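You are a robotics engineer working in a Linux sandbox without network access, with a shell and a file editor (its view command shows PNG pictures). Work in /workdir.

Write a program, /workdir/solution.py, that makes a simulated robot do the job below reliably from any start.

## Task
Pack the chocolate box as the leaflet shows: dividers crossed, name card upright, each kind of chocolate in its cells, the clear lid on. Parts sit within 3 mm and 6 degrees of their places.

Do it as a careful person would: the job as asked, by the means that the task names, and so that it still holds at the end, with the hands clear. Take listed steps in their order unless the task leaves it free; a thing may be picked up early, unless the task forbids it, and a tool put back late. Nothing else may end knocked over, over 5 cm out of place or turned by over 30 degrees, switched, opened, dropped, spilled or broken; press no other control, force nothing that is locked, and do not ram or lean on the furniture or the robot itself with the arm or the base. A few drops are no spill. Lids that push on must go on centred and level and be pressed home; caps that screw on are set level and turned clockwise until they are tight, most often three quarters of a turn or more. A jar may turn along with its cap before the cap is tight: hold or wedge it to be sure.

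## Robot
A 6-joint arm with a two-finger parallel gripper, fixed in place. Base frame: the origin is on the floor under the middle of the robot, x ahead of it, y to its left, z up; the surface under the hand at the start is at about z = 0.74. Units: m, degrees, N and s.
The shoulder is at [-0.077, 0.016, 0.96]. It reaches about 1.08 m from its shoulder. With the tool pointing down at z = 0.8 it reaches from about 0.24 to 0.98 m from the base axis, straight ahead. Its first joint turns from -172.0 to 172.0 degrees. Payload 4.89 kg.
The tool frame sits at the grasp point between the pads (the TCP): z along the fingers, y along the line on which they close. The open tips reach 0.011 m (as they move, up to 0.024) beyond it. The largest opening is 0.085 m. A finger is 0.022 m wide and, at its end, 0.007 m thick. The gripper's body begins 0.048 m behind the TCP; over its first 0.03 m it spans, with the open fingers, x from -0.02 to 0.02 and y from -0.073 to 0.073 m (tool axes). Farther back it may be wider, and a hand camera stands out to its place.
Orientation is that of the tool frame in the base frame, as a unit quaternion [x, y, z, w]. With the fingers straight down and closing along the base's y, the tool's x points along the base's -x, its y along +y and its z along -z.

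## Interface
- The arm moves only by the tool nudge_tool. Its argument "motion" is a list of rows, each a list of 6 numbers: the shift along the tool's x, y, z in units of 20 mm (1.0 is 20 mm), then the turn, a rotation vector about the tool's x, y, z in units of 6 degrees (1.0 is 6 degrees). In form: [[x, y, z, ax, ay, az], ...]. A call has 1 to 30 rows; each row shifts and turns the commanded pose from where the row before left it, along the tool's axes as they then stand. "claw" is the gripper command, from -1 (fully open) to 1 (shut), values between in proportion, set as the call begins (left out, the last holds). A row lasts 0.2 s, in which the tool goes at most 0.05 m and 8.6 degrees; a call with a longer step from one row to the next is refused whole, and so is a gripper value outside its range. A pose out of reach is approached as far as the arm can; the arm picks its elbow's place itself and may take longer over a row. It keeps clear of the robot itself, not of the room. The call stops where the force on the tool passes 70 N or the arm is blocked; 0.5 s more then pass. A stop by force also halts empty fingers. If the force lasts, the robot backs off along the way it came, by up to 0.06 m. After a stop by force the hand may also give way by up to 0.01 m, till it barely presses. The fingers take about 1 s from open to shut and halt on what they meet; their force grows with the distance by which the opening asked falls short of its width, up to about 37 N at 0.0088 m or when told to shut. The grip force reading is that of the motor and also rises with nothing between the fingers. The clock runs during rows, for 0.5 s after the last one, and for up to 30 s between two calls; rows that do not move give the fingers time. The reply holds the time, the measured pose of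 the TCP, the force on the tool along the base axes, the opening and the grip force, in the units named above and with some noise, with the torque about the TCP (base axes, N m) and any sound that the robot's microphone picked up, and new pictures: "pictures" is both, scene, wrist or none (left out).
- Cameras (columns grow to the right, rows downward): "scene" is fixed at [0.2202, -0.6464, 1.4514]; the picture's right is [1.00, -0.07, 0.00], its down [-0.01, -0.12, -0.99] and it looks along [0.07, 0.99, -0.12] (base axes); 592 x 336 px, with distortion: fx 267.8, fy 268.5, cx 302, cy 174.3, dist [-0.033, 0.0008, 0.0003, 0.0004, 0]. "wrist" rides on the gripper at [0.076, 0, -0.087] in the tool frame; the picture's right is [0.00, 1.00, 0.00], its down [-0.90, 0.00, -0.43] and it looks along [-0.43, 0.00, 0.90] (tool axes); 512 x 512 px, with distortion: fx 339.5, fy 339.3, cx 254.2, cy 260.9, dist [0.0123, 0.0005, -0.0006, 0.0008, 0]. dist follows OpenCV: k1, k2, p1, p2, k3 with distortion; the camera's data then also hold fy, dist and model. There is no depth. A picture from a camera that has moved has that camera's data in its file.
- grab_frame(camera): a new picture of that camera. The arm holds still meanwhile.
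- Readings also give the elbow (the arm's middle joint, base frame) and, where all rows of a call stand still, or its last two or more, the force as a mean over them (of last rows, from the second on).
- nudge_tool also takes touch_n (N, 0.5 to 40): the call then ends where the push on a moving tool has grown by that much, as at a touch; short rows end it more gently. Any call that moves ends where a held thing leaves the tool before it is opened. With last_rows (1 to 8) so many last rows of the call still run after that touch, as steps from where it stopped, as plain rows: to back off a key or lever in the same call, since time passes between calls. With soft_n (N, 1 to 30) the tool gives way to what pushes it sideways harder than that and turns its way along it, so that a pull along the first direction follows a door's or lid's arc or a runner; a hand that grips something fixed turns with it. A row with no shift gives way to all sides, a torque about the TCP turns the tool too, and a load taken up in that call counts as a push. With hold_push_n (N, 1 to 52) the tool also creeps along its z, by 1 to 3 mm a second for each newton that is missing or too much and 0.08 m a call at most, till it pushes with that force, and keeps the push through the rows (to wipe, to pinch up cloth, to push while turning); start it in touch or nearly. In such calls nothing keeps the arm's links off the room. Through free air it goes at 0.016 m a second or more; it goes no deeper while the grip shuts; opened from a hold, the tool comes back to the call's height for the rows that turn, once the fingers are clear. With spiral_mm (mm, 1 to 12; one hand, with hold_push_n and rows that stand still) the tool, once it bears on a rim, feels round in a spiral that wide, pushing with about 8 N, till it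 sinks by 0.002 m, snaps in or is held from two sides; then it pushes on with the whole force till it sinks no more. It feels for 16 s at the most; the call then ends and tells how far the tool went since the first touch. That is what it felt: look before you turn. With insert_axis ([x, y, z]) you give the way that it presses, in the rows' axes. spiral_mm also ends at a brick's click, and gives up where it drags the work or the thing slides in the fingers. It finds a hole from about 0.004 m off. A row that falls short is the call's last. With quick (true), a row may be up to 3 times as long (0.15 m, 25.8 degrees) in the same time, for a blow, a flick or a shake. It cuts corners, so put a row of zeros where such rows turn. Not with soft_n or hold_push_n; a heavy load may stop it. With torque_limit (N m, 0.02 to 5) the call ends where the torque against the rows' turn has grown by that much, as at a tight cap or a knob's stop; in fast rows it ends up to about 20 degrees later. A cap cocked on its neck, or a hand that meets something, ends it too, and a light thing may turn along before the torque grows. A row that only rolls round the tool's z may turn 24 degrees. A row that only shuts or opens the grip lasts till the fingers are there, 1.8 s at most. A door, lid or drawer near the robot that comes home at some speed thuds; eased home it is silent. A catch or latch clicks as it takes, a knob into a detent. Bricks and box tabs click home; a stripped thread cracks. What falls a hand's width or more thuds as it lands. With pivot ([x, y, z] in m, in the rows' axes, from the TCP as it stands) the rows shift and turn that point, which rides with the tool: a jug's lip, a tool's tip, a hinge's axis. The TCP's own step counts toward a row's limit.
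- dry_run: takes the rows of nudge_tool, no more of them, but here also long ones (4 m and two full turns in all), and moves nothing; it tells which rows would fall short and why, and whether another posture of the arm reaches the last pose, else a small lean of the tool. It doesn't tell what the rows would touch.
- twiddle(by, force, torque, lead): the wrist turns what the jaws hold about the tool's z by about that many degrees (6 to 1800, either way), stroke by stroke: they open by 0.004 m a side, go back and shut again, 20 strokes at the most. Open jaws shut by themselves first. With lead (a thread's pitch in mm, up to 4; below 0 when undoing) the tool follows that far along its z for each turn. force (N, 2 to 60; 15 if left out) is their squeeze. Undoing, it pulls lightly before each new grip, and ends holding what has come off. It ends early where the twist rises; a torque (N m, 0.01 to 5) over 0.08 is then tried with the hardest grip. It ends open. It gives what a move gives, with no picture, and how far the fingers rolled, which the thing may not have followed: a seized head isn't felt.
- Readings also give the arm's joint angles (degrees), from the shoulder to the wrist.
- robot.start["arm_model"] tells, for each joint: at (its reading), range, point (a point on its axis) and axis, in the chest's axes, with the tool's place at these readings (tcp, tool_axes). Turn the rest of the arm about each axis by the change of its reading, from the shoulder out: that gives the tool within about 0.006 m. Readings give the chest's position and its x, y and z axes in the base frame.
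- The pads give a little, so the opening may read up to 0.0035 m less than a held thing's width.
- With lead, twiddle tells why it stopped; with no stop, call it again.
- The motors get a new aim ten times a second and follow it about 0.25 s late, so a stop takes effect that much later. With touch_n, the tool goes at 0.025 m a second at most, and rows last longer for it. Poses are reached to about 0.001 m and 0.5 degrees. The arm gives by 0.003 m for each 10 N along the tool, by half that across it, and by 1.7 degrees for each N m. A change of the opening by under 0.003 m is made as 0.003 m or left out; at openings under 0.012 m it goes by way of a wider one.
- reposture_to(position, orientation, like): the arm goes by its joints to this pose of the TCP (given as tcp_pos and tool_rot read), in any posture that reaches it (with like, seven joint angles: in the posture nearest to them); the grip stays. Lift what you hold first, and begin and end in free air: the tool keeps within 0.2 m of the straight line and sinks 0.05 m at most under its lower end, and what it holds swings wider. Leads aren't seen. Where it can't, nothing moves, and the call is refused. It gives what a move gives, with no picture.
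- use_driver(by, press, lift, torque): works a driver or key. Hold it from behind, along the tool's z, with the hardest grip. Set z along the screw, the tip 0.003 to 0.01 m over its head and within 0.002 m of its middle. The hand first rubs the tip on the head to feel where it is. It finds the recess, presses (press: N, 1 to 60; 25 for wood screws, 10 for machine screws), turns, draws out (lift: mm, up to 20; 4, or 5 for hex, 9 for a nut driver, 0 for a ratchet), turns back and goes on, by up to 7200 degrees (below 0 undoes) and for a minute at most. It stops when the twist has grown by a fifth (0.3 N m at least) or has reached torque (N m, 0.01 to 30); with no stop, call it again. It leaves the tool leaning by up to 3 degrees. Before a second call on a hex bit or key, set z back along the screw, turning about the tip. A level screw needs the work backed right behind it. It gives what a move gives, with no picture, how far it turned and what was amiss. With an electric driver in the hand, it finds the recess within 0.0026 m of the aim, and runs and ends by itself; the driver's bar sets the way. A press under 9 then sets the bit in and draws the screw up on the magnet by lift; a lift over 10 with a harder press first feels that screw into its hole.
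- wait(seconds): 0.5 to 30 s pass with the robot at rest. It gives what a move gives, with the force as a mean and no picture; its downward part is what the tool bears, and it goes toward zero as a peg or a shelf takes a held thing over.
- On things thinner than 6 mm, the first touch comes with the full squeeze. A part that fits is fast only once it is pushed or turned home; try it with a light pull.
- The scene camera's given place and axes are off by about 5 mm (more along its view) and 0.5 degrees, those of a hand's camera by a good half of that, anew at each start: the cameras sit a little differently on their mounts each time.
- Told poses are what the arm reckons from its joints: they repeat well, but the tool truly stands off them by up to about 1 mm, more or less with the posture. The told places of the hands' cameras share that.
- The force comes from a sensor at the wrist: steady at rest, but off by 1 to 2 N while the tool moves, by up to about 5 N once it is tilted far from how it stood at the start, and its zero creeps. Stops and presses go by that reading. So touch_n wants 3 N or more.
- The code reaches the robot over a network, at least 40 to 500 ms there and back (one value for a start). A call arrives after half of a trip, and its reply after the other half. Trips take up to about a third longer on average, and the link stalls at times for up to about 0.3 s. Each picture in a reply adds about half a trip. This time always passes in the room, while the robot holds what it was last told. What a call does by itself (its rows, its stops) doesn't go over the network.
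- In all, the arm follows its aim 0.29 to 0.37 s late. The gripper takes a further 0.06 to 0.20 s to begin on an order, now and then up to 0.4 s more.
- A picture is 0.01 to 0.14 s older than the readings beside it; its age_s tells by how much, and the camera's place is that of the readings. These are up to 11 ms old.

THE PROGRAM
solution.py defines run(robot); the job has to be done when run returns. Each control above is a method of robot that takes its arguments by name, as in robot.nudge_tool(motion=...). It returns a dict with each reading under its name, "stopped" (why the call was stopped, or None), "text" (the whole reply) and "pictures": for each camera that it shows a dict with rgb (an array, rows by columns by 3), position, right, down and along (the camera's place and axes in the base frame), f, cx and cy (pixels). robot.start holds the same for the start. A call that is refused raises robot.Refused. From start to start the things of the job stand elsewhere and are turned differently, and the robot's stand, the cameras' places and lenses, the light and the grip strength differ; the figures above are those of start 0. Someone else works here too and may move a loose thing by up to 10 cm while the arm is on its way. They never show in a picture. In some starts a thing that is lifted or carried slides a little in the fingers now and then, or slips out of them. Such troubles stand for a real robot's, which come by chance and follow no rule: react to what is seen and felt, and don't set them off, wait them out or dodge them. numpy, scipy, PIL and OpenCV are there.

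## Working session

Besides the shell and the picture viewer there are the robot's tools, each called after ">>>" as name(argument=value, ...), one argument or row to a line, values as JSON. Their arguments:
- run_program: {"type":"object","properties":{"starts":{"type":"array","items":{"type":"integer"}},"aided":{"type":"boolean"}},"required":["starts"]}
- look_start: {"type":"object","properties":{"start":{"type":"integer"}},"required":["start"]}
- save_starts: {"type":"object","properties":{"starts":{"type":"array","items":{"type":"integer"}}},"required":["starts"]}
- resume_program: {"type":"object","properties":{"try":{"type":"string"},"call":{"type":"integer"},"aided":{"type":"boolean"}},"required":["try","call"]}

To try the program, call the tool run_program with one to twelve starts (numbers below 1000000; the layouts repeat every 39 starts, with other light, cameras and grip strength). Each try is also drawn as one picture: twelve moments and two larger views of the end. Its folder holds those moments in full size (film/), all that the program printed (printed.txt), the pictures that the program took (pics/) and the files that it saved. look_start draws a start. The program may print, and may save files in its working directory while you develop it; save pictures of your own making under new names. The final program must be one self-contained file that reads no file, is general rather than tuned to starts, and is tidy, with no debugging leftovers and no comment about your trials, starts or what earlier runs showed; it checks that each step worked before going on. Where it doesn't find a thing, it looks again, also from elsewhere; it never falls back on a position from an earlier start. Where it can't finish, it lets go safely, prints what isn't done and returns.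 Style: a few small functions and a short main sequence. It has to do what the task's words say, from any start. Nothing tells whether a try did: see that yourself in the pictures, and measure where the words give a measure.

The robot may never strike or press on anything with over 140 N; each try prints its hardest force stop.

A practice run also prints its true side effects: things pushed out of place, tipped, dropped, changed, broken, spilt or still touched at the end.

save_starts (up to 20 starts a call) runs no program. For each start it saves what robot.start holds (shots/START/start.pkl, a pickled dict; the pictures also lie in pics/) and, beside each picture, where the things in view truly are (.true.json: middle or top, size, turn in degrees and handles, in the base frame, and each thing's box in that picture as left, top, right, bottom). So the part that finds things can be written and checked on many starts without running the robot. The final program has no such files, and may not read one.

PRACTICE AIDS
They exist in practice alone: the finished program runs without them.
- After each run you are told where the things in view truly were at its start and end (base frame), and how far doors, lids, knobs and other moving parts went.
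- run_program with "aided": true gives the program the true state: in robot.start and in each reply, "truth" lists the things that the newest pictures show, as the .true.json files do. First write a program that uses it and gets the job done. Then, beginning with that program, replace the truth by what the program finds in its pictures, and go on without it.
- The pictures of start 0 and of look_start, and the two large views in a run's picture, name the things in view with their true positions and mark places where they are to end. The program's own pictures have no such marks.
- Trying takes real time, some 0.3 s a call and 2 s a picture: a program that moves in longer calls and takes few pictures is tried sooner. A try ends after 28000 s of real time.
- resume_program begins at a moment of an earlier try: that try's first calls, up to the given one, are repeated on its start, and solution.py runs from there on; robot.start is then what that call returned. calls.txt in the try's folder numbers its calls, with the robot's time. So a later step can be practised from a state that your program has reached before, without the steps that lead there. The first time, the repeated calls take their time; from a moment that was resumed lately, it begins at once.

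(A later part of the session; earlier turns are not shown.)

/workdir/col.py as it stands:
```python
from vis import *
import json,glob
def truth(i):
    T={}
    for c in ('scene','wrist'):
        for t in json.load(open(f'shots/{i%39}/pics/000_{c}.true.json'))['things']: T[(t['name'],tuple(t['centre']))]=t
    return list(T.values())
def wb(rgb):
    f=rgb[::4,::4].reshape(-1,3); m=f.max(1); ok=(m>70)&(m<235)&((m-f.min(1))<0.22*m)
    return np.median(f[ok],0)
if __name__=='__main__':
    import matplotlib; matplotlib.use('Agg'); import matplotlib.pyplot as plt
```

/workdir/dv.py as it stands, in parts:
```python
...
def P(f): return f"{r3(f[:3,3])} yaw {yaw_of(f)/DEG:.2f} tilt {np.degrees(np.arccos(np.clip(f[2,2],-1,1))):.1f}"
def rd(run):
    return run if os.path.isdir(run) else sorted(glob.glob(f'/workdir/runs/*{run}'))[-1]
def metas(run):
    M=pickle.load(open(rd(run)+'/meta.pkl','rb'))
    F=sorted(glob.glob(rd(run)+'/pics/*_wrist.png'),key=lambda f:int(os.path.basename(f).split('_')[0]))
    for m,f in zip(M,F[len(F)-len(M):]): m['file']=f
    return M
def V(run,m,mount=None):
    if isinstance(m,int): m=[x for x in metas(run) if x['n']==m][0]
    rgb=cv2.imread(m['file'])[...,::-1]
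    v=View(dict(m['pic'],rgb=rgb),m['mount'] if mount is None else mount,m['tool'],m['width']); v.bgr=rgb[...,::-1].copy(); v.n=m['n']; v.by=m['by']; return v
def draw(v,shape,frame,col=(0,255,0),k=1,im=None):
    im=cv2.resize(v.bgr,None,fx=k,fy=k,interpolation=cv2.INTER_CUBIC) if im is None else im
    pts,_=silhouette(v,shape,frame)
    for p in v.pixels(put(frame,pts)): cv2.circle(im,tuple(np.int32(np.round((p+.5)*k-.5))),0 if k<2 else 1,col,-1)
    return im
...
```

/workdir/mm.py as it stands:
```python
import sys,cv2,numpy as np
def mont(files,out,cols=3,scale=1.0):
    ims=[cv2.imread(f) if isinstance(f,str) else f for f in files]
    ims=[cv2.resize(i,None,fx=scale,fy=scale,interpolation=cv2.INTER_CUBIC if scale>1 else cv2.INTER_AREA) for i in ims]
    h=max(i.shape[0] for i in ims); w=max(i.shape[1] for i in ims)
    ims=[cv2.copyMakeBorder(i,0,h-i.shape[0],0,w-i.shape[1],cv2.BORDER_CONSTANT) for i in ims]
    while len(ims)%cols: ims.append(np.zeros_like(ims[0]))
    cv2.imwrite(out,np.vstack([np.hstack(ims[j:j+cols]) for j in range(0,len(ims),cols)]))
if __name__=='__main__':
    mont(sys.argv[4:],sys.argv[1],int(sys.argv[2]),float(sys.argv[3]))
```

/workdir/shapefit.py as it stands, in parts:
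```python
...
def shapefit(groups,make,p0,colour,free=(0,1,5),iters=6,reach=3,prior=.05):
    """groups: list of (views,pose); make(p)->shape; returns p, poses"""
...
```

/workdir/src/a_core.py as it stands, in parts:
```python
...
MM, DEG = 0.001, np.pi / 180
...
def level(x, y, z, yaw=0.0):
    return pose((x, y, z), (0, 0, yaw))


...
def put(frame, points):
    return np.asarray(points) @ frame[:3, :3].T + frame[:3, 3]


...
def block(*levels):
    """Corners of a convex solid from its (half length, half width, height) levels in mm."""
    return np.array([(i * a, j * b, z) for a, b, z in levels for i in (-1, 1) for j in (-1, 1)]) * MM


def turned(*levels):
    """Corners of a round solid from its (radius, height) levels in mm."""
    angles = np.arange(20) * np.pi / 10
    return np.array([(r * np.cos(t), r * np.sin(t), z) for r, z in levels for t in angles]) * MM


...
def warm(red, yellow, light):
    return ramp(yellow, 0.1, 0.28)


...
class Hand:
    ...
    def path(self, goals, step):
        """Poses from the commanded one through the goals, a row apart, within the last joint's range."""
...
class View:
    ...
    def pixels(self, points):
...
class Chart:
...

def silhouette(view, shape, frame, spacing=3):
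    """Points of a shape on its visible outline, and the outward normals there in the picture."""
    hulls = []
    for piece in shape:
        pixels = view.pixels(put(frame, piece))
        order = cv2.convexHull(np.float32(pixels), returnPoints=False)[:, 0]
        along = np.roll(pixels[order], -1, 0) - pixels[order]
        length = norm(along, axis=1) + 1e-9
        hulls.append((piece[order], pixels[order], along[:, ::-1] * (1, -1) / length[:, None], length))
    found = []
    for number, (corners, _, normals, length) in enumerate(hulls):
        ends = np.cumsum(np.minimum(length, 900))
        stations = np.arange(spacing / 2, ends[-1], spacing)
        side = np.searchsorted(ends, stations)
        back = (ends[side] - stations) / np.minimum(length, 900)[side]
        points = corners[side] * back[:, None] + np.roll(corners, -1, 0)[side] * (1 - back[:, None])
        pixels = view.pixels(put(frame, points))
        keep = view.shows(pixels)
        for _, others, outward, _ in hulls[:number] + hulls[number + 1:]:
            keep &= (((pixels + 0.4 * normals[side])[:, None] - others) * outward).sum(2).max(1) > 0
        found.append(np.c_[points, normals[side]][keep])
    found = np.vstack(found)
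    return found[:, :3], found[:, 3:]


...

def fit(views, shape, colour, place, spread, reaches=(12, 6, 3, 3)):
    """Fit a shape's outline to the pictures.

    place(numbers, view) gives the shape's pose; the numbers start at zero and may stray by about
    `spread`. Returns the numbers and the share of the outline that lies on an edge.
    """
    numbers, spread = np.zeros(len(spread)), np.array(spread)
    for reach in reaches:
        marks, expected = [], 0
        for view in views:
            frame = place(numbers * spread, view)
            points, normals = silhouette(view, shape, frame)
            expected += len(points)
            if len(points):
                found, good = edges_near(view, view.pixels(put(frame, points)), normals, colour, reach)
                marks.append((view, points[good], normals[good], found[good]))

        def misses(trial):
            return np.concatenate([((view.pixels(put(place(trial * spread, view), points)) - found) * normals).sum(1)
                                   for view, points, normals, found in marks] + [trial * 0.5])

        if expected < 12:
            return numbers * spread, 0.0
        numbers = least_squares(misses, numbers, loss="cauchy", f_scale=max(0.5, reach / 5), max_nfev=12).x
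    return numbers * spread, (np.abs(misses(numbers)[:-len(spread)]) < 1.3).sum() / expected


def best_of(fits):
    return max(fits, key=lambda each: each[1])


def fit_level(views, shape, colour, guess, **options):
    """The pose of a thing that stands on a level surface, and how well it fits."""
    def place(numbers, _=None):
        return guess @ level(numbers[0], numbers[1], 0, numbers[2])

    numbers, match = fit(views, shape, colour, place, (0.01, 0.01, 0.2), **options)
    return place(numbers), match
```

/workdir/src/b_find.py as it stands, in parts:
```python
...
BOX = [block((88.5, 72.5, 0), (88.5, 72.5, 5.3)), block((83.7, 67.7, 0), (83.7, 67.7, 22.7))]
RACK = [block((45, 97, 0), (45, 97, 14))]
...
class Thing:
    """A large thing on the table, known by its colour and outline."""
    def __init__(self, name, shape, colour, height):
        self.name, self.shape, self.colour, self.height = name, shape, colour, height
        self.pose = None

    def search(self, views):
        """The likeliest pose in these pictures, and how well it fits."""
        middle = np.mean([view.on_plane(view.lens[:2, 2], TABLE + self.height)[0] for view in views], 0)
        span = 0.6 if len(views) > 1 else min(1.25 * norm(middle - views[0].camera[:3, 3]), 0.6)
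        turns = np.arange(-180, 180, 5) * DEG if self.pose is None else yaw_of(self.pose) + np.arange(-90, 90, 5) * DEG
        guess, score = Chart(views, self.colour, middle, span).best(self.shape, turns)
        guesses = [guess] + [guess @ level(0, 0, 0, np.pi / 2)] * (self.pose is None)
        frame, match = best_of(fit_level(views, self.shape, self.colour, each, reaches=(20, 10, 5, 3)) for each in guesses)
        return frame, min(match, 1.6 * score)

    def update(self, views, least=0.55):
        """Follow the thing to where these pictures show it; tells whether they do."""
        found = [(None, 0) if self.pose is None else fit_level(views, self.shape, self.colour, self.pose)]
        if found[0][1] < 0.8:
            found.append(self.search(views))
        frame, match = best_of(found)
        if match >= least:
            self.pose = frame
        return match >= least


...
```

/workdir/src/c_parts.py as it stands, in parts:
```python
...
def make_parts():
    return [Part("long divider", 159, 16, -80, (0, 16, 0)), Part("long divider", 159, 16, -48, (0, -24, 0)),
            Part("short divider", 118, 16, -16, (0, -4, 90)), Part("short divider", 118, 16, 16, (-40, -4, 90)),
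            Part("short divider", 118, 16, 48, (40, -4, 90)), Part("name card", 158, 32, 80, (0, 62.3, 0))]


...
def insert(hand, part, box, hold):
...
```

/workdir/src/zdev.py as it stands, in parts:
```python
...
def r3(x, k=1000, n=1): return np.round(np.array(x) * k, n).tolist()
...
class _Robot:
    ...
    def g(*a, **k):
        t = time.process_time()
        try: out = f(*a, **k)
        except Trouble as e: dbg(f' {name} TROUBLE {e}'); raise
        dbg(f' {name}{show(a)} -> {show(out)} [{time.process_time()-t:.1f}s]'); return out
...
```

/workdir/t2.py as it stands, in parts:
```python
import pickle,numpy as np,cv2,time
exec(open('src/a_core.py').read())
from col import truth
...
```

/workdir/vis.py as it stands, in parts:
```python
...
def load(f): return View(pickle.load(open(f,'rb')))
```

View /workdir/tmp/m.png

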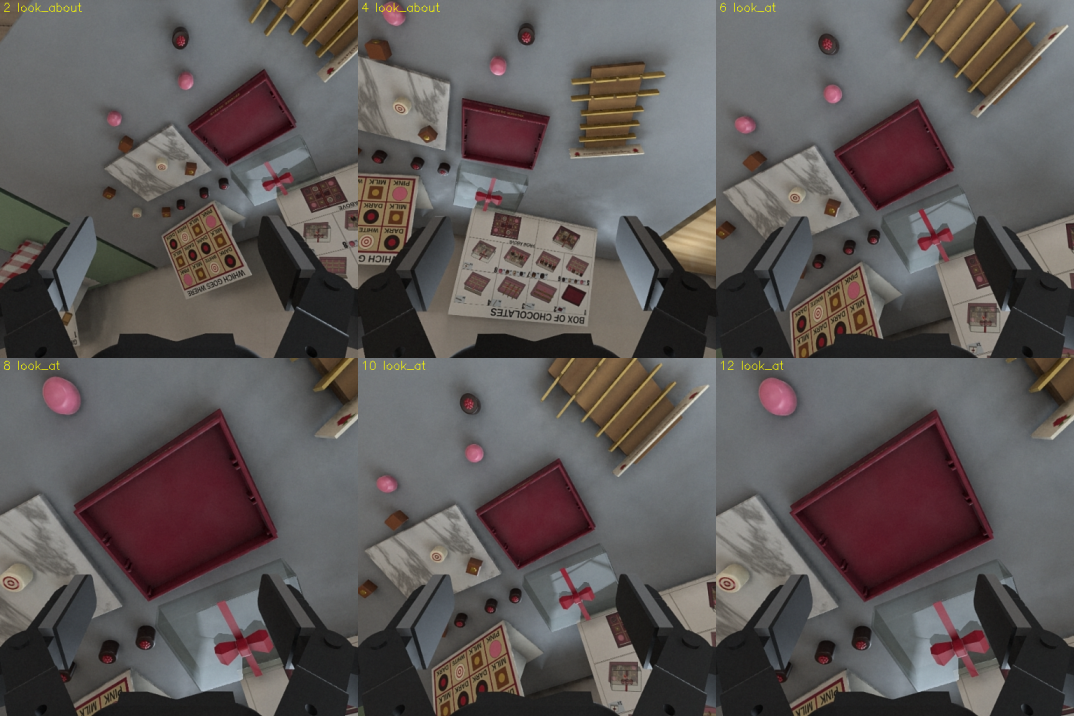

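```bash
cd /workdir && cat > tmp/a.py <<'E'
import sys; sys.path.insert(0,'/workdir')
from dv import *
run='010_start97'
box=Thing("box",BOX,crimson,.015)
ims=[]
for n in (2,4):
    v=V(run,n); f,m=box.search([v]); print(n,P(f),m)
for n in (6,8,10,12):
    v=V(run,n)
    if box.pose is not None:
        f,m=fit_level([v],box.shape,box.colour,box.pose); print(' direct',P(f),m)
    f,m=box.search([v]); print(n,P(f),m); ims.append(draw(v,BOX,f,k=1))
    print(box.update([v]),P(box.pose))
print([ (t['name'],t['centre'],t.get('yaw_deg',t.get('turn'))) for t in truth(97) if 'box' in t['name']][:3])
mont(ims,'tmp/m.png',2,1)
E
python tmp/a.py
```

```text
2 [375.3, 652.2, 740.0] yaw 5.26 tilt 0.0 0.5793103448275863
4 [377.0, 653.9, 740.0] yaw 5.36 tilt 0.0 0.7058823529411765
6 [374.9, 653.2, 740.0] yaw 5.36 tilt 0.0 0.7710843373493976
True [374.9, 653.2, 740.0] yaw 5.36 tilt 0.0
 direct [375.6, 654.2, 740.0] yaw 5.34 tilt 0.0 0.5333333333333333
8 [375.7, 654.3, 740.0] yaw 5.34 tilt 0.0 0.527972027972028
False [374.9, 653.2, 740.0] yaw 5.36 tilt 0.0
 direct [374.5, 652.7, 740.0] yaw 5.30 tilt 0.0 0.7865853658536586
10 [374.5, 652.7, 740.0] yaw 5.31 tilt 0.0 0.8048780487804879
True [374.5, 652.7, 740.0] yaw 5.31 tilt 0.0
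 direct [375.3, 654.4, 740.0] yaw 5.36 tilt 0.0 0.5368421052631579
12 [375.3, 654.4, 740.0] yaw 5.37 tilt 0.0 0.5368421052631579
False [374.5, 652.7, 740.0] yaw 5.31 tilt 0.0
[('chocolate box', [0.375, 0.657, 0.751], None)]
```

View /workdir/tmp/m.png

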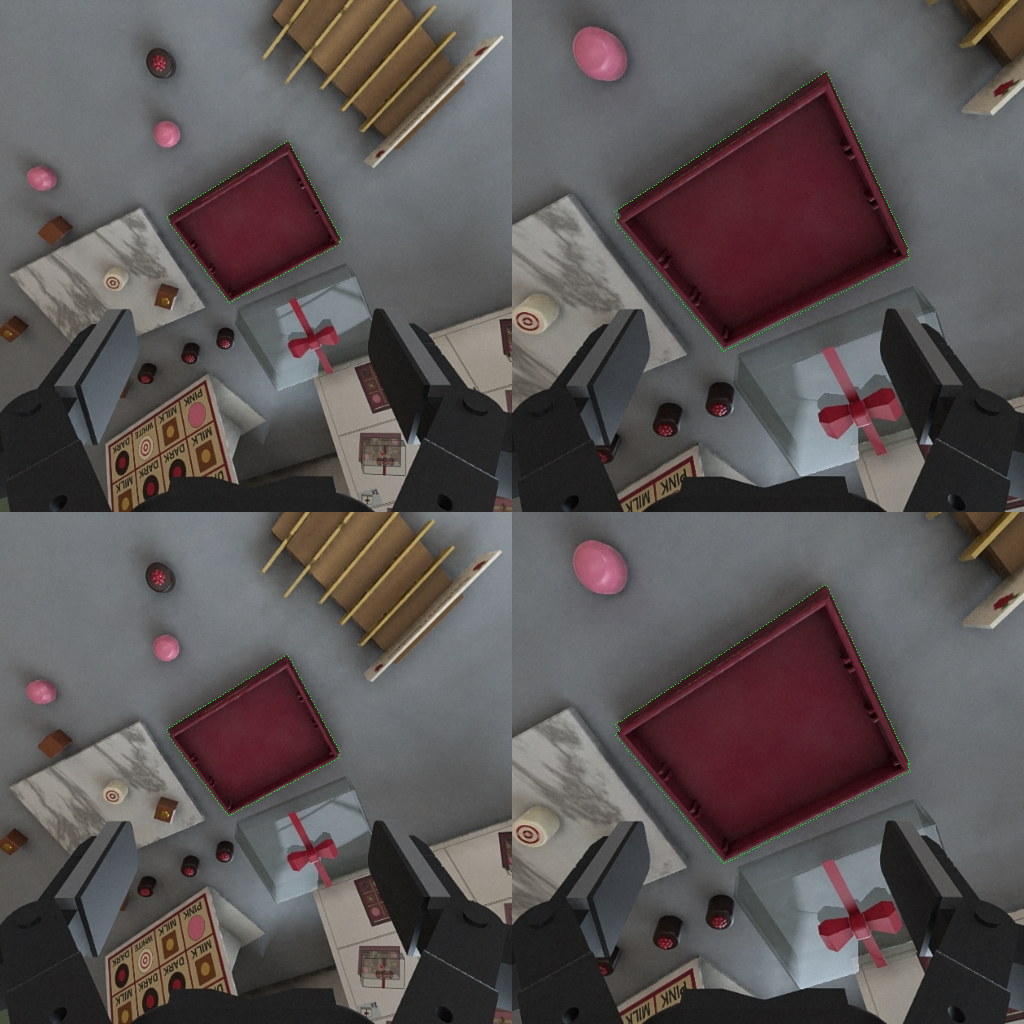

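```bash
cd /workdir && python - <<'E'
import re
s=open('src/a_core.py').read()
s=s.replace('''    return numbers * spread, (np.abs(misses(numbers)[:-len(spread)]) < 1.3).sum() / expected''','''    slack = 3.0 if np.allclose(views[0].mount, np.eye(4)) else 1.3
    return numbers * spread, (np.abs(misses(numbers)[:-len(spread)]) < slack).sum() / expected''')
open('src/a_core.py','w').write(s)
E
tail -12 runs/010_start82/dev.txt | cut -c1-250; grep -h "fit_slot.*card\|fit_hold.*card" runs/010_start*/dev.txt | cut -c1-200
```

```text
   #204 nudge_tool {'claw': 0.718} tcp [0.7243, 0.0127, 0.7772] F [0.7, 0.1, -0.1] w 0.012 g 0.0 STOP None []
 insert(., short divider, box [726.6, 52.1, 740.0] yaw -89.99 tilt 0.0, [-0.2, -0.0, 32.3] yaw -0.00 tilt 180.0) -> [-0.0007, 0.0005, -0.0001] [0.3s]
   #207 nudge_tool {'claw': -1.0} tcp [0.7243, 0.0126, 0.8146] F [0.7, 0.1, -0.9] w 0.0852 g 0.1 STOP None []
  look #210 by look_at t=467.6
 seek(., rack [670.4, 275.0, 740.0] yaw -127.08 tilt 0.0) -> [670.4, 275.0, 740.0] yaw -127.08 tilt 0.0 [0.3s]
   #211 nudge_tool {'claw': 0.576} tcp [0.6709, 0.2584, 0.9033] F [0.8, -0.2, -0.3] w 0.0175 g 0.1 STOP None []
  look #214 by take_part t=475.3
 fit_slot(., name card, [734.2, 226.8, 748.0] yaw -127.08 tilt 0.0) -> ([713.9, 209.2, 748.0] yaw -127.00 tilt 0.0, 0.2524) [0.2s]
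 take_part TROUBLE the name card is not in its slot
   #215 nudge_tool {'claw': -1.0} tcp [0.7342, 0.2266, 0.8361] F [0.5, 0.1, -0.1] w 0.0852 g 0.0 STOP None []
  look #218 by look_at t=483.7
 seek(., box [727.0, 52.6, 740.0] yaw -89.95 tilt 0.0) -> [727.0, 52.6, 740.0] yaw -89.95 tilt 0.0 [0.1s]
 fit_slot(., name card, [549.0, 632.0, 748.0] yaw -28.40 tilt 0.0) -> ([550.3, 633.0, 748.0] yaw -28.41 tilt 0.0, 0.9904) [0.1s]
 fit_slot(., name card, [550.3, 633.0, 748.0] yaw -28.41 tilt 0.0) -> ([550.4, 632.8, 748.0] yaw -28.38 tilt 0.0, 0.9912) [0.2s]
 fit_hold(., name card, [-0.3, -0.0, 47.5] yaw -0.00 tilt 180.0) -> ([-0.5, 0.1, 47.5] yaw -0.21 tilt 180.0, 0.9632) [0.0s]
 fit_hold(., name card, [-0.5, 0.1, 47.5] yaw -0.21 tilt 180.0) -> ([-0.6, -0.1, 47.5] yaw -0.19 tilt 180.0, 0.9562) [0.0s]
 fit_slot(., name card, [246.9, 688.9, 748.0] yaw -50.64 tilt 0.0) -> ([248.3, 689.1, 748.0] yaw -50.52 tilt 0.0, 0.9908) [0.1s]
 fit_slot(., name card, [248.3, 689.1, 748.0] yaw -50.52 tilt 0.0) -> ([248.4, 688.9, 748.0] yaw -50.56 tilt 0.0, 0.9958) [0.2s]
 fit_hold(., name card, [0.4, -0.0, 48.8] yaw -0.00 tilt 180.0) -> ([0.4, -0.4, 48.8] yaw 0.03 tilt 180.0, 0.9722) [0.0s]
 fit_hold(., name card, [0.4, -0.4, 48.8] yaw 0.03 tilt 180.0) -> ([0.3, -0.6, 48.8] yaw 0.01 tilt 180.0, 0.9653) [0.0s]
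 fit_slot(., name card, [734.2, 226.8, 748.0] yaw -127.08 tilt 0.0) -> ([713.9, 209.2, 748.0] yaw -127.00 tilt 0.0, 0.2524) [0.2s]
 fit_slot(., name card, [108.4, 743.3, 748.0] yaw -16.17 tilt 0.0) -> ([108.4, 744.8, 748.0] yaw -16.21 tilt 0.0, 0.9904) [0.2s]
 fit_slot(., name card, [108.4, 744.8, 748.0] yaw -16.21 tilt 0.0) -> ([108.3, 744.8, 748.0] yaw -16.21 tilt 0.0, 0.9912) [0.2s]
 fit_hold(., name card, [0.3, 0.0, 48.3] yaw 180.00 tilt 180.0) -> ([0.4, 0.2, 48.3] yaw 179.98 tilt 180.0, 0.9179) [0.0s]
 fit_hold(., name card, [0.4, 0.2, 48.3] yaw 179.98 tilt 180.0) -> ([0.5, 0.3, 48.3] yaw -179.94 tilt 180.0, 0.8519) [0.0s]
 fit_slot(., name card, [28.5, 657.8, 748.0] yaw 27.15 tilt 0.0) -> ([27.5, 658.3, 748.0] yaw 27.18 tilt 0.0, 0.9904) [0.1s]
 fit_slot(., name card, [27.5, 658.3, 748.0] yaw 27.18 tilt 0.0) -> ([27.7, 658.4, 748.0] yaw 27.15 tilt 0.0, 0.9912) [0.1s]
 fit_hold(., name card, [-0.1, 0.0, 47.5] yaw 180.00 tilt 180.0) -> ([0.0, 0.4, 47.5] yaw 179.87 tilt 180.0, 0.9778) [0.0s]
 fit_hold(., name card, [0.0, 0.4, 47.5] yaw 179.87 tilt 180.0) -> ([0.2, 0.3, 47.5] yaw 179.91 tilt 180.0, 0.9485) [0.0s]
```

```bash
cd /workdir && python dv.py 010_start82 3 0.8 210 214 218
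```

```text
(no output)
```

View /workdir/tmp/m.png

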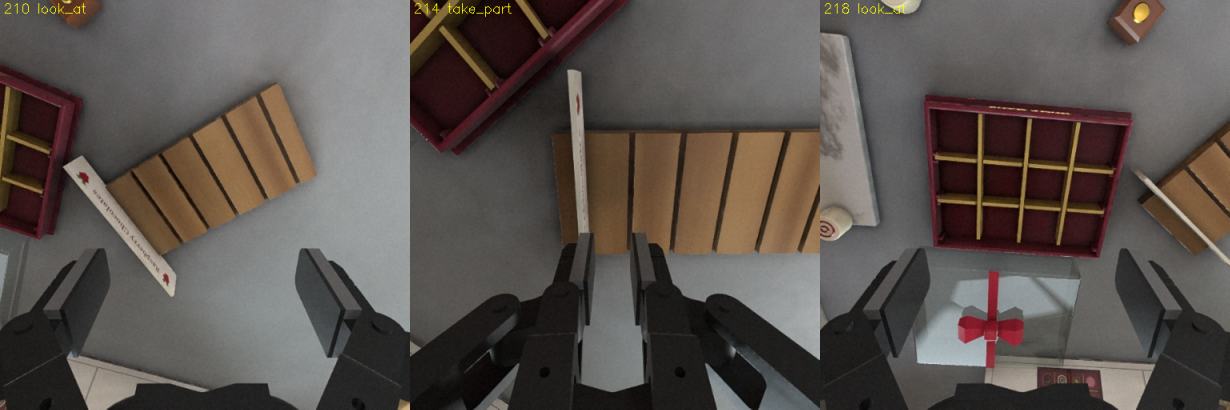

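```bash
cd /workdir && grep "seek(., rack" runs/010_start82/dev.txt | cut -c1-80; cat > tmp/a.py <<'E'
import sys; sys.path.insert(0,'/workdir')
from dv import *
run='010_start82'
parts=make_parts()
M=metas(run)
print([ (t['name'],t['centre']) for t in M[-3]['truth'] if 'rack' in t['name'] or 'card' in t['name']] )
v=V(run,210)
F=level(.6704,.275,.74,-127.08*DEG)
ims=[draw(v,RACK,F,k=1), cv2.cvtColor(np.uint8(warm(*v.tones)*255),cv2.COLOR_GRAY2BGR)]
mont(ims,'tmp/m.png',2,1)
E
python tmp/a.py
```

```text
 seek(., rack [685.0, 263.0, 740.0] yaw -126.77 tilt 0.0) -> [685.0, 263.0, 740.
 seek(., rack [685.4, 263.3, 740.0] yaw -126.83 tilt 0.0) -> [685.4, 263.3, 740.
 seek(., rack [685.2, 263.1, 740.0] yaw -126.84 tilt 0.0) -> [685.2, 263.1, 740.
 seek(., rack [685.1, 263.9, 740.0] yaw -127.39 tilt 0.0) -> [685.1, 263.9, 740.
 seek(., rack [685.1, 264.2, 740.0] yaw -127.08 tilt 0.0) -> [685.1, 264.2, 740.
 seek(., rack [670.4, 275.0, 740.0] yaw -127.08 tilt 0.0) -> [670.4, 275.0, 740.
[('name card', [0.75, 0.214, 0.764])]
```

View /workdir/tmp/m.png

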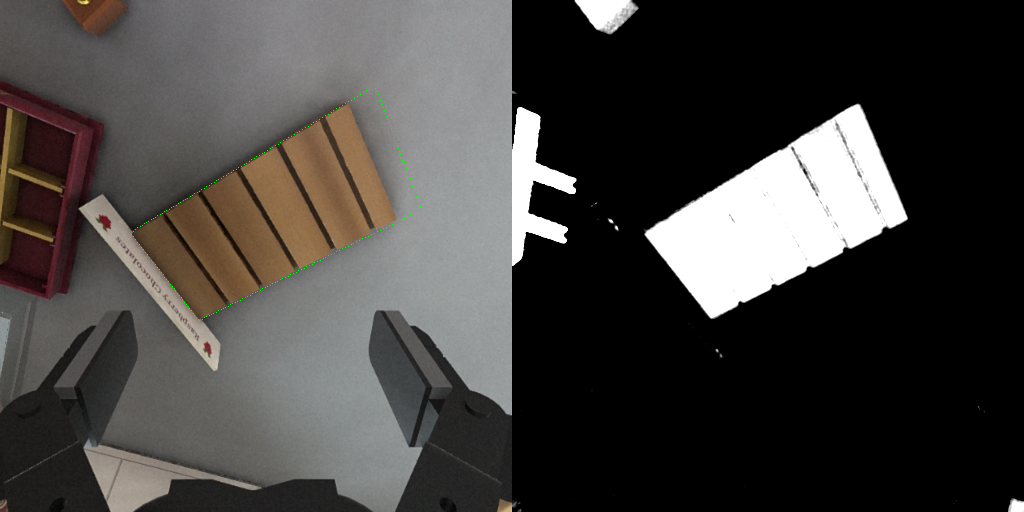

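```bash
cd /workdir && python - <<'E'
s=open('src/a_core.py').read()
s=s.replace('''def silhouette(view, shape, frame, spacing=3):
    """Points of a shape on its visible outline, and the outward normals there in the picture."""
    hulls = []
    for piece in shape:''','''def silhouette(view, shape, frame, spacing=3, screens=()):
    """Points of a shape on its outline where no screen hides it, and the outward normals there in the picture."""
    hulls = []
    for piece in [*shape, *screens]:''')
s=s.replace("for number, (corners, _, normals, length) in enumerate(hulls):","for number, (corners, _, normals, length) in enumerate(hulls[:len(shape)]):")
s=s.replace("def fit(views, shape, colour, place, spread, reaches=(12, 6, 3, 3)):","def fit(views, shape, colour, place, spread, reaches=(12, 6, 3, 3), screens=()):")
s=s.replace("points, normals = silhouette(view, shape, frame)\n            expected","points, normals = silhouette(view, shape, frame, screens=screens)\n            expected")
open('src/a_core.py','w').write(s)
s=open('src/b_find.py').read()
s=s.replace('''        self.pose = None

    def search''','''        self.pose, self.screens = None, []

    def fit(self, views, guess, reaches=(12, 6, 3, 3)):
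        return fit_level(views, self.shape, self.colour, guess, reaches=reaches, screens=self.screens)

    def search''')
s=s.replace("best_of(fit_level(views, self.shape, self.colour, each, reaches=(20, 10, 5, 3)) for each in guesses)","best_of(self.fit(views, each, (20, 10, 5, 3)) for each in guesses)")
s=s.replace("else fit_level(views, self.shape, self.colour, self.pose)]","else self.fit(views, self.pose)]")
open('src/b_find.py','w').write(s)
E
cat > tmp/a.py <<'E'
import sys; sys.path.insert(0,'/workdir')
from dv import *
run='010_start82'
parts=make_parts()
v=V(run,210)
rack=Thing('rack',RACK,warm,.016); c=parts[-1]
rack.screens=[put(c.slot,block((81,3,0),(81,5,34)))]
for F in (level(.6704,.275,.74,-127.08*DEG),level(.685,.264,.74,-127.08*DEG)):
    rack.pose=F; f,m=rack.fit([v],F); print(P(f),m); f,m=rack.search([v]); print(P(f),m)
import pickle
R=pickle.load(open(rd('010_start81')+'/rec.pkl','rb')); M={m['n']:m for m in metas('010_start81')}
print(R[0]); print([t for t in M[R[0][2]]['truth']][:3])
E
python tmp/a.py
```

```text
[669.2, 276.0, 740.0] yaw -127.08 tilt 0.0 0.4577114427860697
[685.1, 264.1, 740.0] yaw -126.85 tilt 0.0 0.7282051282051282
[685.0, 264.1, 740.0] yaw -126.85 tilt 0.0 0.717948717948718
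[685.1, 264.1, 740.0] yaw -126.85 tilt 0.0 0.7282051282051282
('dark', array([0.72730673, 0.37967552, 0.757     ]), 29, 31)
[{'name': 'chocolate box', 'centre': [0.406, 0.519, 0.751], 'size': [0.177, 0.145, 0.023], 'yaw': -45.0, 'tilt': 0, 'foot_top_z': [0.74, 0.763]}, {'name': 'long divider', 'centre': [0.124, 0.587, 0.756], 'size': [0.159, 0.003, 0.016], 'yaw': -51.0, 'tilt': 0, 'foot_top_z': [0.748, 0.764]}, {'name': 'long divider', 'centre': [0.149, 0.607, 0.756], 'size': [0.159, 0.003, 0.016], 'yaw': -51.0, 'tilt': 0, 'foot_top_z': [0.748, 0.764]}]
```

```bash
cd /workdir && cat > tmp/a.py <<'E'
import sys; sys.path.insert(0,'/workdir')
from dv import *
import pickle
ims=[]
for s in (81,82,84,90,137):
    run=f'010_start{s}'
    R=pickle.load(open(rd(run)+'/rec.pkl','rb')); M={m['n']:m for m in metas(run)}
    T=[t for m in M.values() for t in (m['truth'] or []) if 'choc' in t['name'] and 'box' not in t['name'] or 'raspb' in t['name'] or 'truffle' in t['name']]
    if s==81: print({t['name'] for m in M.values() for t in m['truth'] or []})
    for k,p,a,b in R:
        for n in (a,b):
            v=V(run,M[n]); c=np.int32(v.pixels(p)); im=cv2.copyMakeBorder(v.bgr,80,80,80,80,0)[c[1]+20:c[1]+140,c[0]+20:c[0]+140]
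            ims.append(im)
mont(ims,'tmp/m.png',12,1)
E
python tmp/a.py
```

```text
{'name card', 'short divider', 'chocolate box', 'pink chocolate', 'dark chocolate', 'long divider', 'milk chocolate'}
```

View /workdir/tmp/m.png

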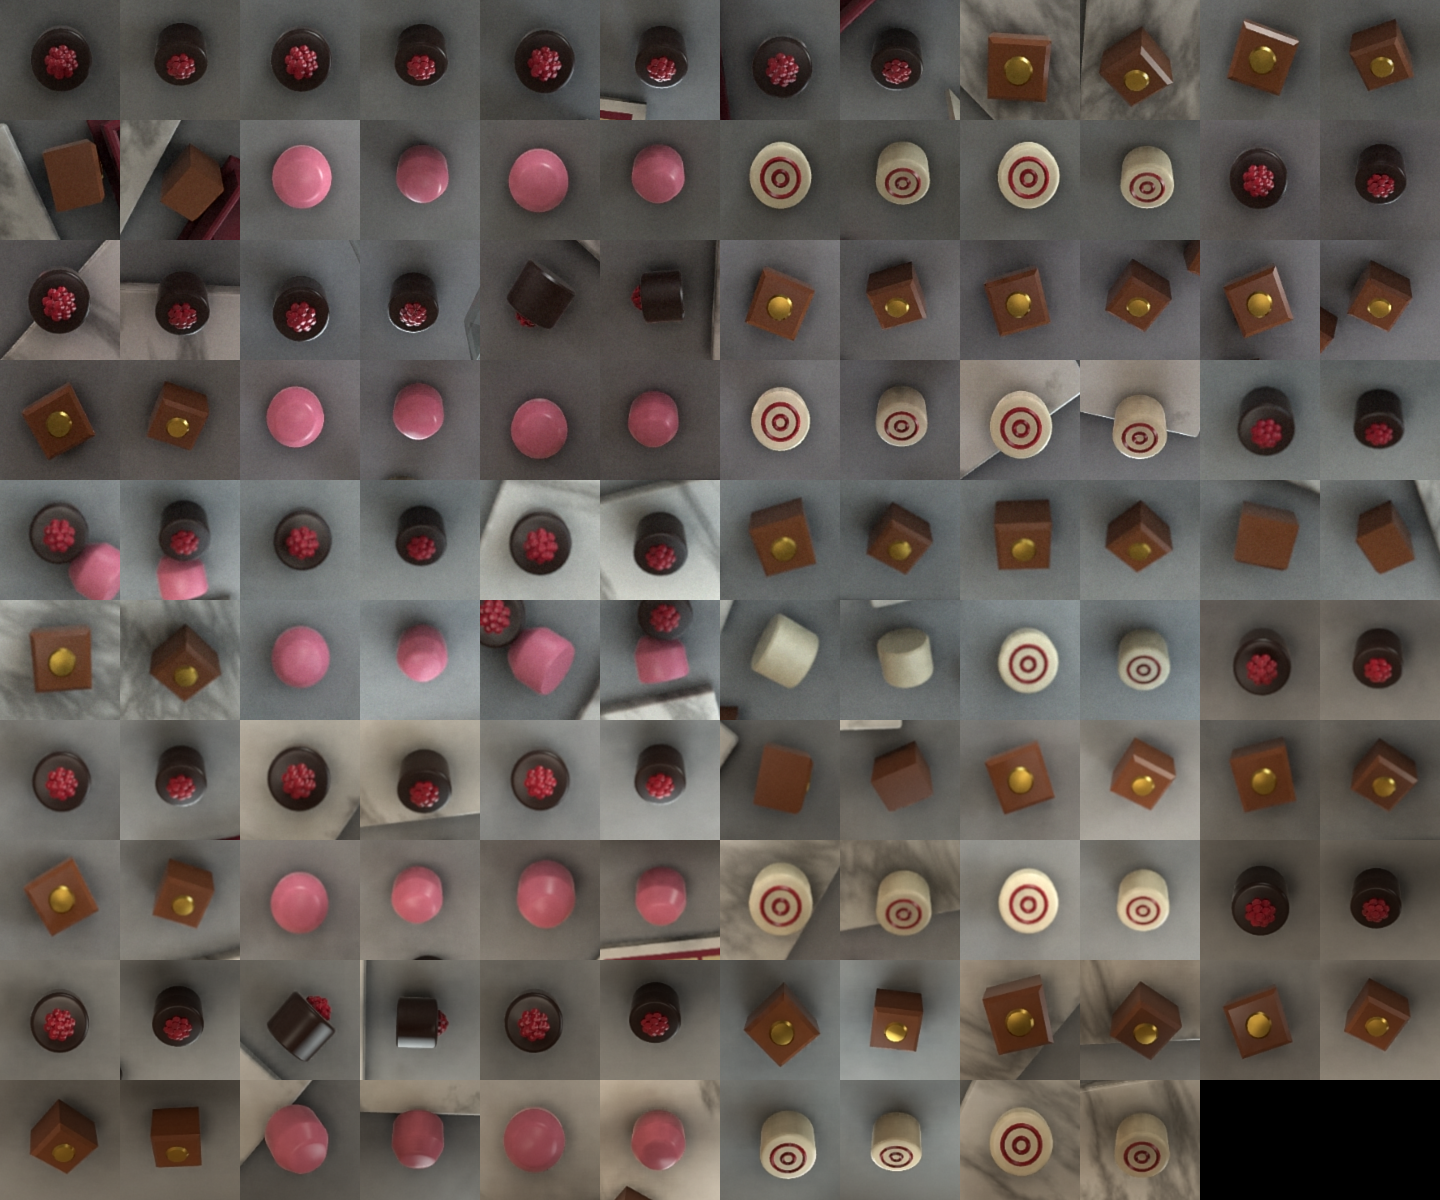

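```bash
cd /workdir && cat > ch.py <<'E'
from shapefit import *
import pickle
def recs():
    out=[]
    for s in (81,82,84,90,137):
        run=f'010_start{s}'
        R=pickle.load(open(rd(run)+'/rec.pkl','rb')); M={m['n']:m for m in metas(run)}
        T=[t for m in M.values() for t in (m['truth'] or []) if t['name'].endswith(' chocolate')]
        for k,p,a,b in R:
            t=min(T,key=lambda t:norm(np.array(t['centre'])-p)); t=t if norm(np.array(t['centre'])-p)<.02 and t['name'].startswith(k) else None
            out.append(dict(s=s,kind=k,p=p,views=[V(run,M[a]),V(run,M[b])],t=t))
    return out
E
cat > tmp/a.py <<'E'
import sys; sys.path.insert(0,'/workdir')
from ch import *
R=recs()
for i,r in enumerate(R):
    t=r['t']; print(i,r['s'],r['kind'],r3(r['p'],1000,0),None if t is None else (t['centre'],t['size'],t['yaw'],t['tilt'],t['foot_top_z']))
E
python tmp/a.py
```

```text
0 81 dark [727.0, 380.0, 757.0] ([0.728, 0.379, 0.754], [0.027, 0.027, 0.027], 130.0, 0, [0.74, 0.767])
1 81 dark [495.0, 186.0, 757.0] ([0.496, 0.185, 0.754], [0.027, 0.027, 0.027], -15.0, 0, [0.74, 0.767])
2 81 dark [619.0, 512.0, 757.0] ([0.62, 0.513, 0.754], [0.027, 0.027, 0.027], 103.0, 0, [0.74, 0.767])
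3 81 dark [323.0, 604.0, 757.0] ([0.326, 0.606, 0.754], [0.027, 0.027, 0.027], 139.0, 0, [0.74, 0.767])
4 81 milk [621.0, 302.0, 757.0] ([0.624, 0.301, 0.761], [0.025, 0.025, 0.022], 0.0, 0, [0.75, 0.772])
5 81 milk [555.0, 136.0, 757.0] ([0.556, 0.136, 0.751], [0.025, 0.025, 0.022], 61.0, 0, [0.74, 0.762])
6 81 milk [443.0, 404.0, 757.0] ([0.44, 0.408, 0.752], [0.025, 0.025, 0.022], -72.0, 90, [0.74, 0.765])
7 81 pink [239.0, 456.0, 757.0] ([0.239, 0.455, 0.752], [0.027, 0.027, 0.025], -13.0, 0, [0.74, 0.765])
8 81 pink [697.0, 208.0, 757.0] None
9 81 white [623.0, 190.0, 757.0] None
10 81 white [419.0, 276.0, 757.0] None
11 82 dark [549.0, -219.0, 757.0] ([0.548, -0.22, 0.754], [0.027, 0.027, 0.027], -112.0, 0, [0.74, 0.767])
12 82 dark [619.0, -235.0, 757.0] ([0.618, -0.235, 0.764], [0.027, 0.027, 0.027], 74.0, 0, [0.75, 0.777])
13 82 dark [935.0, -89.0, 757.0] ([0.94, -0.092, 0.754], [0.027, 0.027, 0.027], -2.0, 0, [0.74, 0.767])
14 82 dark [733.0, -337.0, 757.0] ([0.732, -0.34, 0.753], [0.027, 0.027, 0.027], 4.0, 91, [0.736, 0.77])
15 82 milk [587.0, 125.0, 757.0] ([0.589, 0.123, 0.751], [0.025, 0.025, 0.022], 147.0, 0, [0.74, 0.762])
16 82 milk [529.0, 61.0, 757.0] ([0.53, 0.059, 0.751], [0.025, 0.025, 0.022], 88.0, 0, [0.74, 0.762])
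17 82 milk [485.0, 81.0, 757.0] ([0.486, 0.08, 0.751], [0.025, 0.025, 0.022], 97.0, 0, [0.74, 0.762])
18 82 milk [761.0, -409.0, 757.0] ([0.761, -0.412, 0.751], [0.025, 0.025, 0.022], 154.0, 0, [0.74, 0.762])
19 82 pink [521.0, -55.0, 757.0] ([0.52, -0.058, 0.752], [0.027, 0.027, 0.025], 178.0, 0, [0.74, 0.765])
20 82 pink [825.0, -343.0, 757.0] None
21 82 white [585.0, -47.0, 757.0] None
22 82 white [775.0, -127.0, 757.0] None
23 84 dark [756.0, 630.0, 757.0] ([0.759, 0.633, 0.754], [0.027, 0.027, 0.027], -179.0, 0, [0.74, 0.767])
24 84 dark [460.0, 462.0, 757.0] ([0.457, 0.459, 0.754], [0.027, 0.027, 0.027], -46.0, 0, [0.74, 0.767])
25 84 dark [478.0, 356.0, 757.0] ([0.478, 0.356, 0.754], [0.027, 0.027, 0.027], 100.0, 0, [0.74, 0.767])
26 84 dark [530.0, 544.0, 757.0] ([0.53, 0.543, 0.764], [0.027, 0.027, 0.027], -23.0, 0, [0.75, 0.777])
27 84 milk [600.0, 744.0, 757.0] ([0.601, 0.746, 0.751], [0.025, 0.025, 0.022], 47.0, 0, [0.74, 0.762])
28 84 milk [708.0, 698.0, 757.0] ([0.71, 0.699, 0.751], [0.025, 0.025, 0.022], 115.0, 0, [0.74, 0.762])
29 84 milk [684.0, 610.0, 757.0] ([0.683, 0.611, 0.752], [0.025, 0.025, 0.022], 138.0, 90, [0.74, 0.765])
30 84 milk [604.0, 608.0, 757.0] ([0.602, 0.607, 0.761], [0.025, 0.025, 0.022], 28.0, 0, [0.75, 0.772])
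31 84 pink [376.0, 466.0, 757.0] ([0.376, 0.465, 0.752], [0.027, 0.027, 0.025], 104.0, 0, [0.74, 0.765])
32 84 pink [466.0, 486.0, 757.0] ([0.466, 0.484, 0.753], [0.027, 0.027, 0.025], -7.0, 118, [0.733, 0.772])
33 84 white [650.0, 712.0, 757.0] ([0.648, 0.712, 0.753], [0.027, 0.027, 0.021], -6.0, 91, [0.735, 0.772])
34 84 white [482.0, 724.0, 757.0] ([0.481, 0.726, 0.75], [0.027, 0.027, 0.021], 93.0, 0, [0.74, 0.761])
35 90 dark [715.0, 577.0, 757.0] ([0.716, 0.578, 0.754], [0.027, 0.027, 0.027], -92.0, 0, [0.74, 0.767])
36 90 dark [381.0, 533.0, 757.0] ([0.38, 0.533, 0.754], [0.027, 0.027, 0.027], -52.0, 0, [0.74, 0.767])
37 90 dark [525.0, 701.0, 757.0] ([0.522, 0.699, 0.764], [0.027, 0.027, 0.027], 107.0, 0, [0.75, 0.777])
38 90 dark [311.0, 481.0, 757.0] ([0.31, 0.48, 0.754], [0.027, 0.027, 0.027], -140.0, 0, [0.74, 0.767])
39 90 milk [445.0, 759.0, 757.0] ([0.443, 0.759, 0.752], [0.025, 0.025, 0.022], -74.0, 90, [0.74, 0.765])
40 90 milk [605.0, 385.0, 757.0] ([0.603, 0.384, 0.751], [0.025, 0.025, 0.022], -61.0, 0, [0.74, 0.762])
41 90 milk [523.0, 775.0, 757.0] ([0.521, 0.775, 0.751], [0.025, 0.025, 0.022], 48.0, 0, [0.74, 0.762])
42 90 milk [519.0, 515.0, 757.0] ([0.517, 0.514, 0.751], [0.025, 0.025, 0.022], -127.0, 0, [0.74, 0.762])
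43 90 pink [693.0, 519.0, 757.0] ([0.694, 0.518, 0.752], [0.027, 0.027, 0.025], -68.0, 0, [0.74, 0.765])
44 90 pink [653.0, 775.0, 757.0] ([0.653, 0.778, 0.752], [0.027, 0.027, 0.025], -34.0, 0, [0.74, 0.765])
45 90 white [607.0, 715.0, 757.0] ([0.604, 0.714, 0.76], [0.027, 0.027, 0.021], -45.0, 0, [0.75, 0.771])
46 90 white [473.0, 433.0, 757.0] ([0.472, 0.436, 0.75], [0.027, 0.027, 0.021], 109.0, 0, [0.74, 0.761])
47 137 dark [973.0, 38.0, 757.0] ([0.975, 0.037, 0.754], [0.027, 0.027, 0.027], 175.0, 0, [0.74, 0.767])
48 137 dark [675.0, 102.0, 757.0] ([0.676, 0.101, 0.754], [0.027, 0.027, 0.027], 87.0, 0, [0.74, 0.767])
49 137 dark [759.0, 318.0, 757.0] ([0.759, 0.321, 0.753], [0.027, 0.027, 0.027], -133.0, 91, [0.735, 0.772])
50 137 dark [743.0, 92.0, 757.0] ([0.743, 0.089, 0.754], [0.027, 0.027, 0.027], -70.0, 0, [0.74, 0.767])
51 137 milk [783.0, 506.0, 757.0] ([0.786, 0.508, 0.751], [0.025, 0.025, 0.022], -38.0, 0, [0.74, 0.762])
52 137 milk [893.0, 258.0, 757.0] ([0.889, 0.258, 0.761], [0.025, 0.025, 0.022], 96.0, 0, [0.75, 0.772])
53 137 milk [867.0, 8.0, 757.0] ([0.867, 0.007, 0.751], [0.025, 0.025, 0.022], -95.0, 0, [0.74, 0.762])
54 137 milk [1031.0, 242.0, 757.0] ([1.035, 0.243, 0.751], [0.025, 0.025, 0.022], -137.0, 0, [0.74, 0.762])
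55 137 pink [871.0, 324.0, 757.0] ([0.872, 0.324, 0.757], [0.027, 0.027, 0.025], 75.0, 30, [0.737, 0.777])
56 137 pink [839.0, 236.0, 757.0] None
57 137 white [901.0, 506.0, 757.0] None
58 137 white [851.0, 138.0, 757.0] None
```

```bash
cd /workdir && cat > tmp/a.py <<'E'
import sys; sys.path.insert(0,'/workdir')
from ch import *
R=recs()
mk={'dark':(lambda p:[turned((p[0],0),(p[1],p[2]),(p[3],p[4]))],(13.5,13.5,18,12,20),black),
    'milk':(lambda p:[block((p[0],p[0],0),(p[1],p[1],p[2]),(p[3],p[3],p[4]))],(12.5,12.5,17,11,19),brown),
    'pink':(lambda p:[turned((p[0],0),(p[1],p[2]),(p[3],p[4]),(p[5],p[6]))],(13.5,13.5,13,11,20,7,25),rosy),
    'white':(lambda p:[turned((p[0],0),(p[1],p[2]),(p[3],p[4]))],(13.5,13.5,18,12,20),cream)}
ims=[]
for k,(make,p0,col) in mk.items():
    G=[r for r in R if r['kind']==k and r['t'] and r['t']['tilt']==0]
    if k=='white': G+= [dict(r,t=dict(centre=r['p'],yaw=0,foot_top_z=[.74])) for r in (R[9],R[10],R[21])]
    groups=[(r['views'],level(*r['t']['centre'][:2],r['t']['foot_top_z'][0],r['t']['yaw']*DEG)) for r in G][:12]
    print(k,len(groups)); p,poses=shapefit(groups,make,p0,col,free=(0,1,5) if k=='milk' else (0,1),prior=.02)
    print(r3([F[:2,3]-g[1][:2,3] for F,g in zip(poses,groups)]))
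    for (vs,_),F in list(zip(groups,poses))[:3]:
        for v in vs:
            c=np.int32(v.pixels(put(F,(0,0,.01)))*3); im=draw(v,make(p),F,k=3); ims.append(cv2.copyMakeBorder(im,120,120,120,120,0)[c[1]:c[1]+240,c[0]:c[0]+240])
mont(ims,'tmp/m.png',6,1)
E
python tmp/a.py
```

```text
dark 12
params [13.0, 13.4, 18.4, 12.9, 20.5] inliers 0.78 med 0.43
[[-0.7, 0.7], [-0.5, 0.8], [-0.3, -0.1], [-0.7, -0.3], [-0.2, 0.0], [-0.4, -0.1], [-0.1, -0.1], [-0.5, 0.3], [0.4, 0.6], [-0.1, 0.5], [0.0, 0.3], [0.8, 0.4]]
milk 12
params [12.3, 12.6, 20.1, 11.0, 19.0] inliers 0.92 med 0.27
[[-0.6, -0.2], [-1.0, 0.2], [-0.4, 0.2], [-0.6, 0.3], [-0.4, -0.2], [-0.1, 1.1], [-0.0, -0.2], [-0.9, 0.8], [-0.2, 0.3], [0.8, 1.0], [-0.2, 0.7], [0.3, 1.1]]
pink 5
params [13.3, 13.7, 14.9, 10.8, 20.9, 8.8, 23.5] inliers 0.89 med 0.29
[[-0.6, 0.5], [-0.8, 0.8], [-0.7, 0.6], [0.7, 1.1], [0.3, 0.4]]
white 6
params [13.4, 13.5, 18.0, 13.6, 20.1] inliers 0.93 med 0.3
[[-0.4, 0.8], [0.6, 0.5], [0.2, 0.9], [-1.6, -0.2], [-2.6, 3.1], [-0.0, 0.2]]
```

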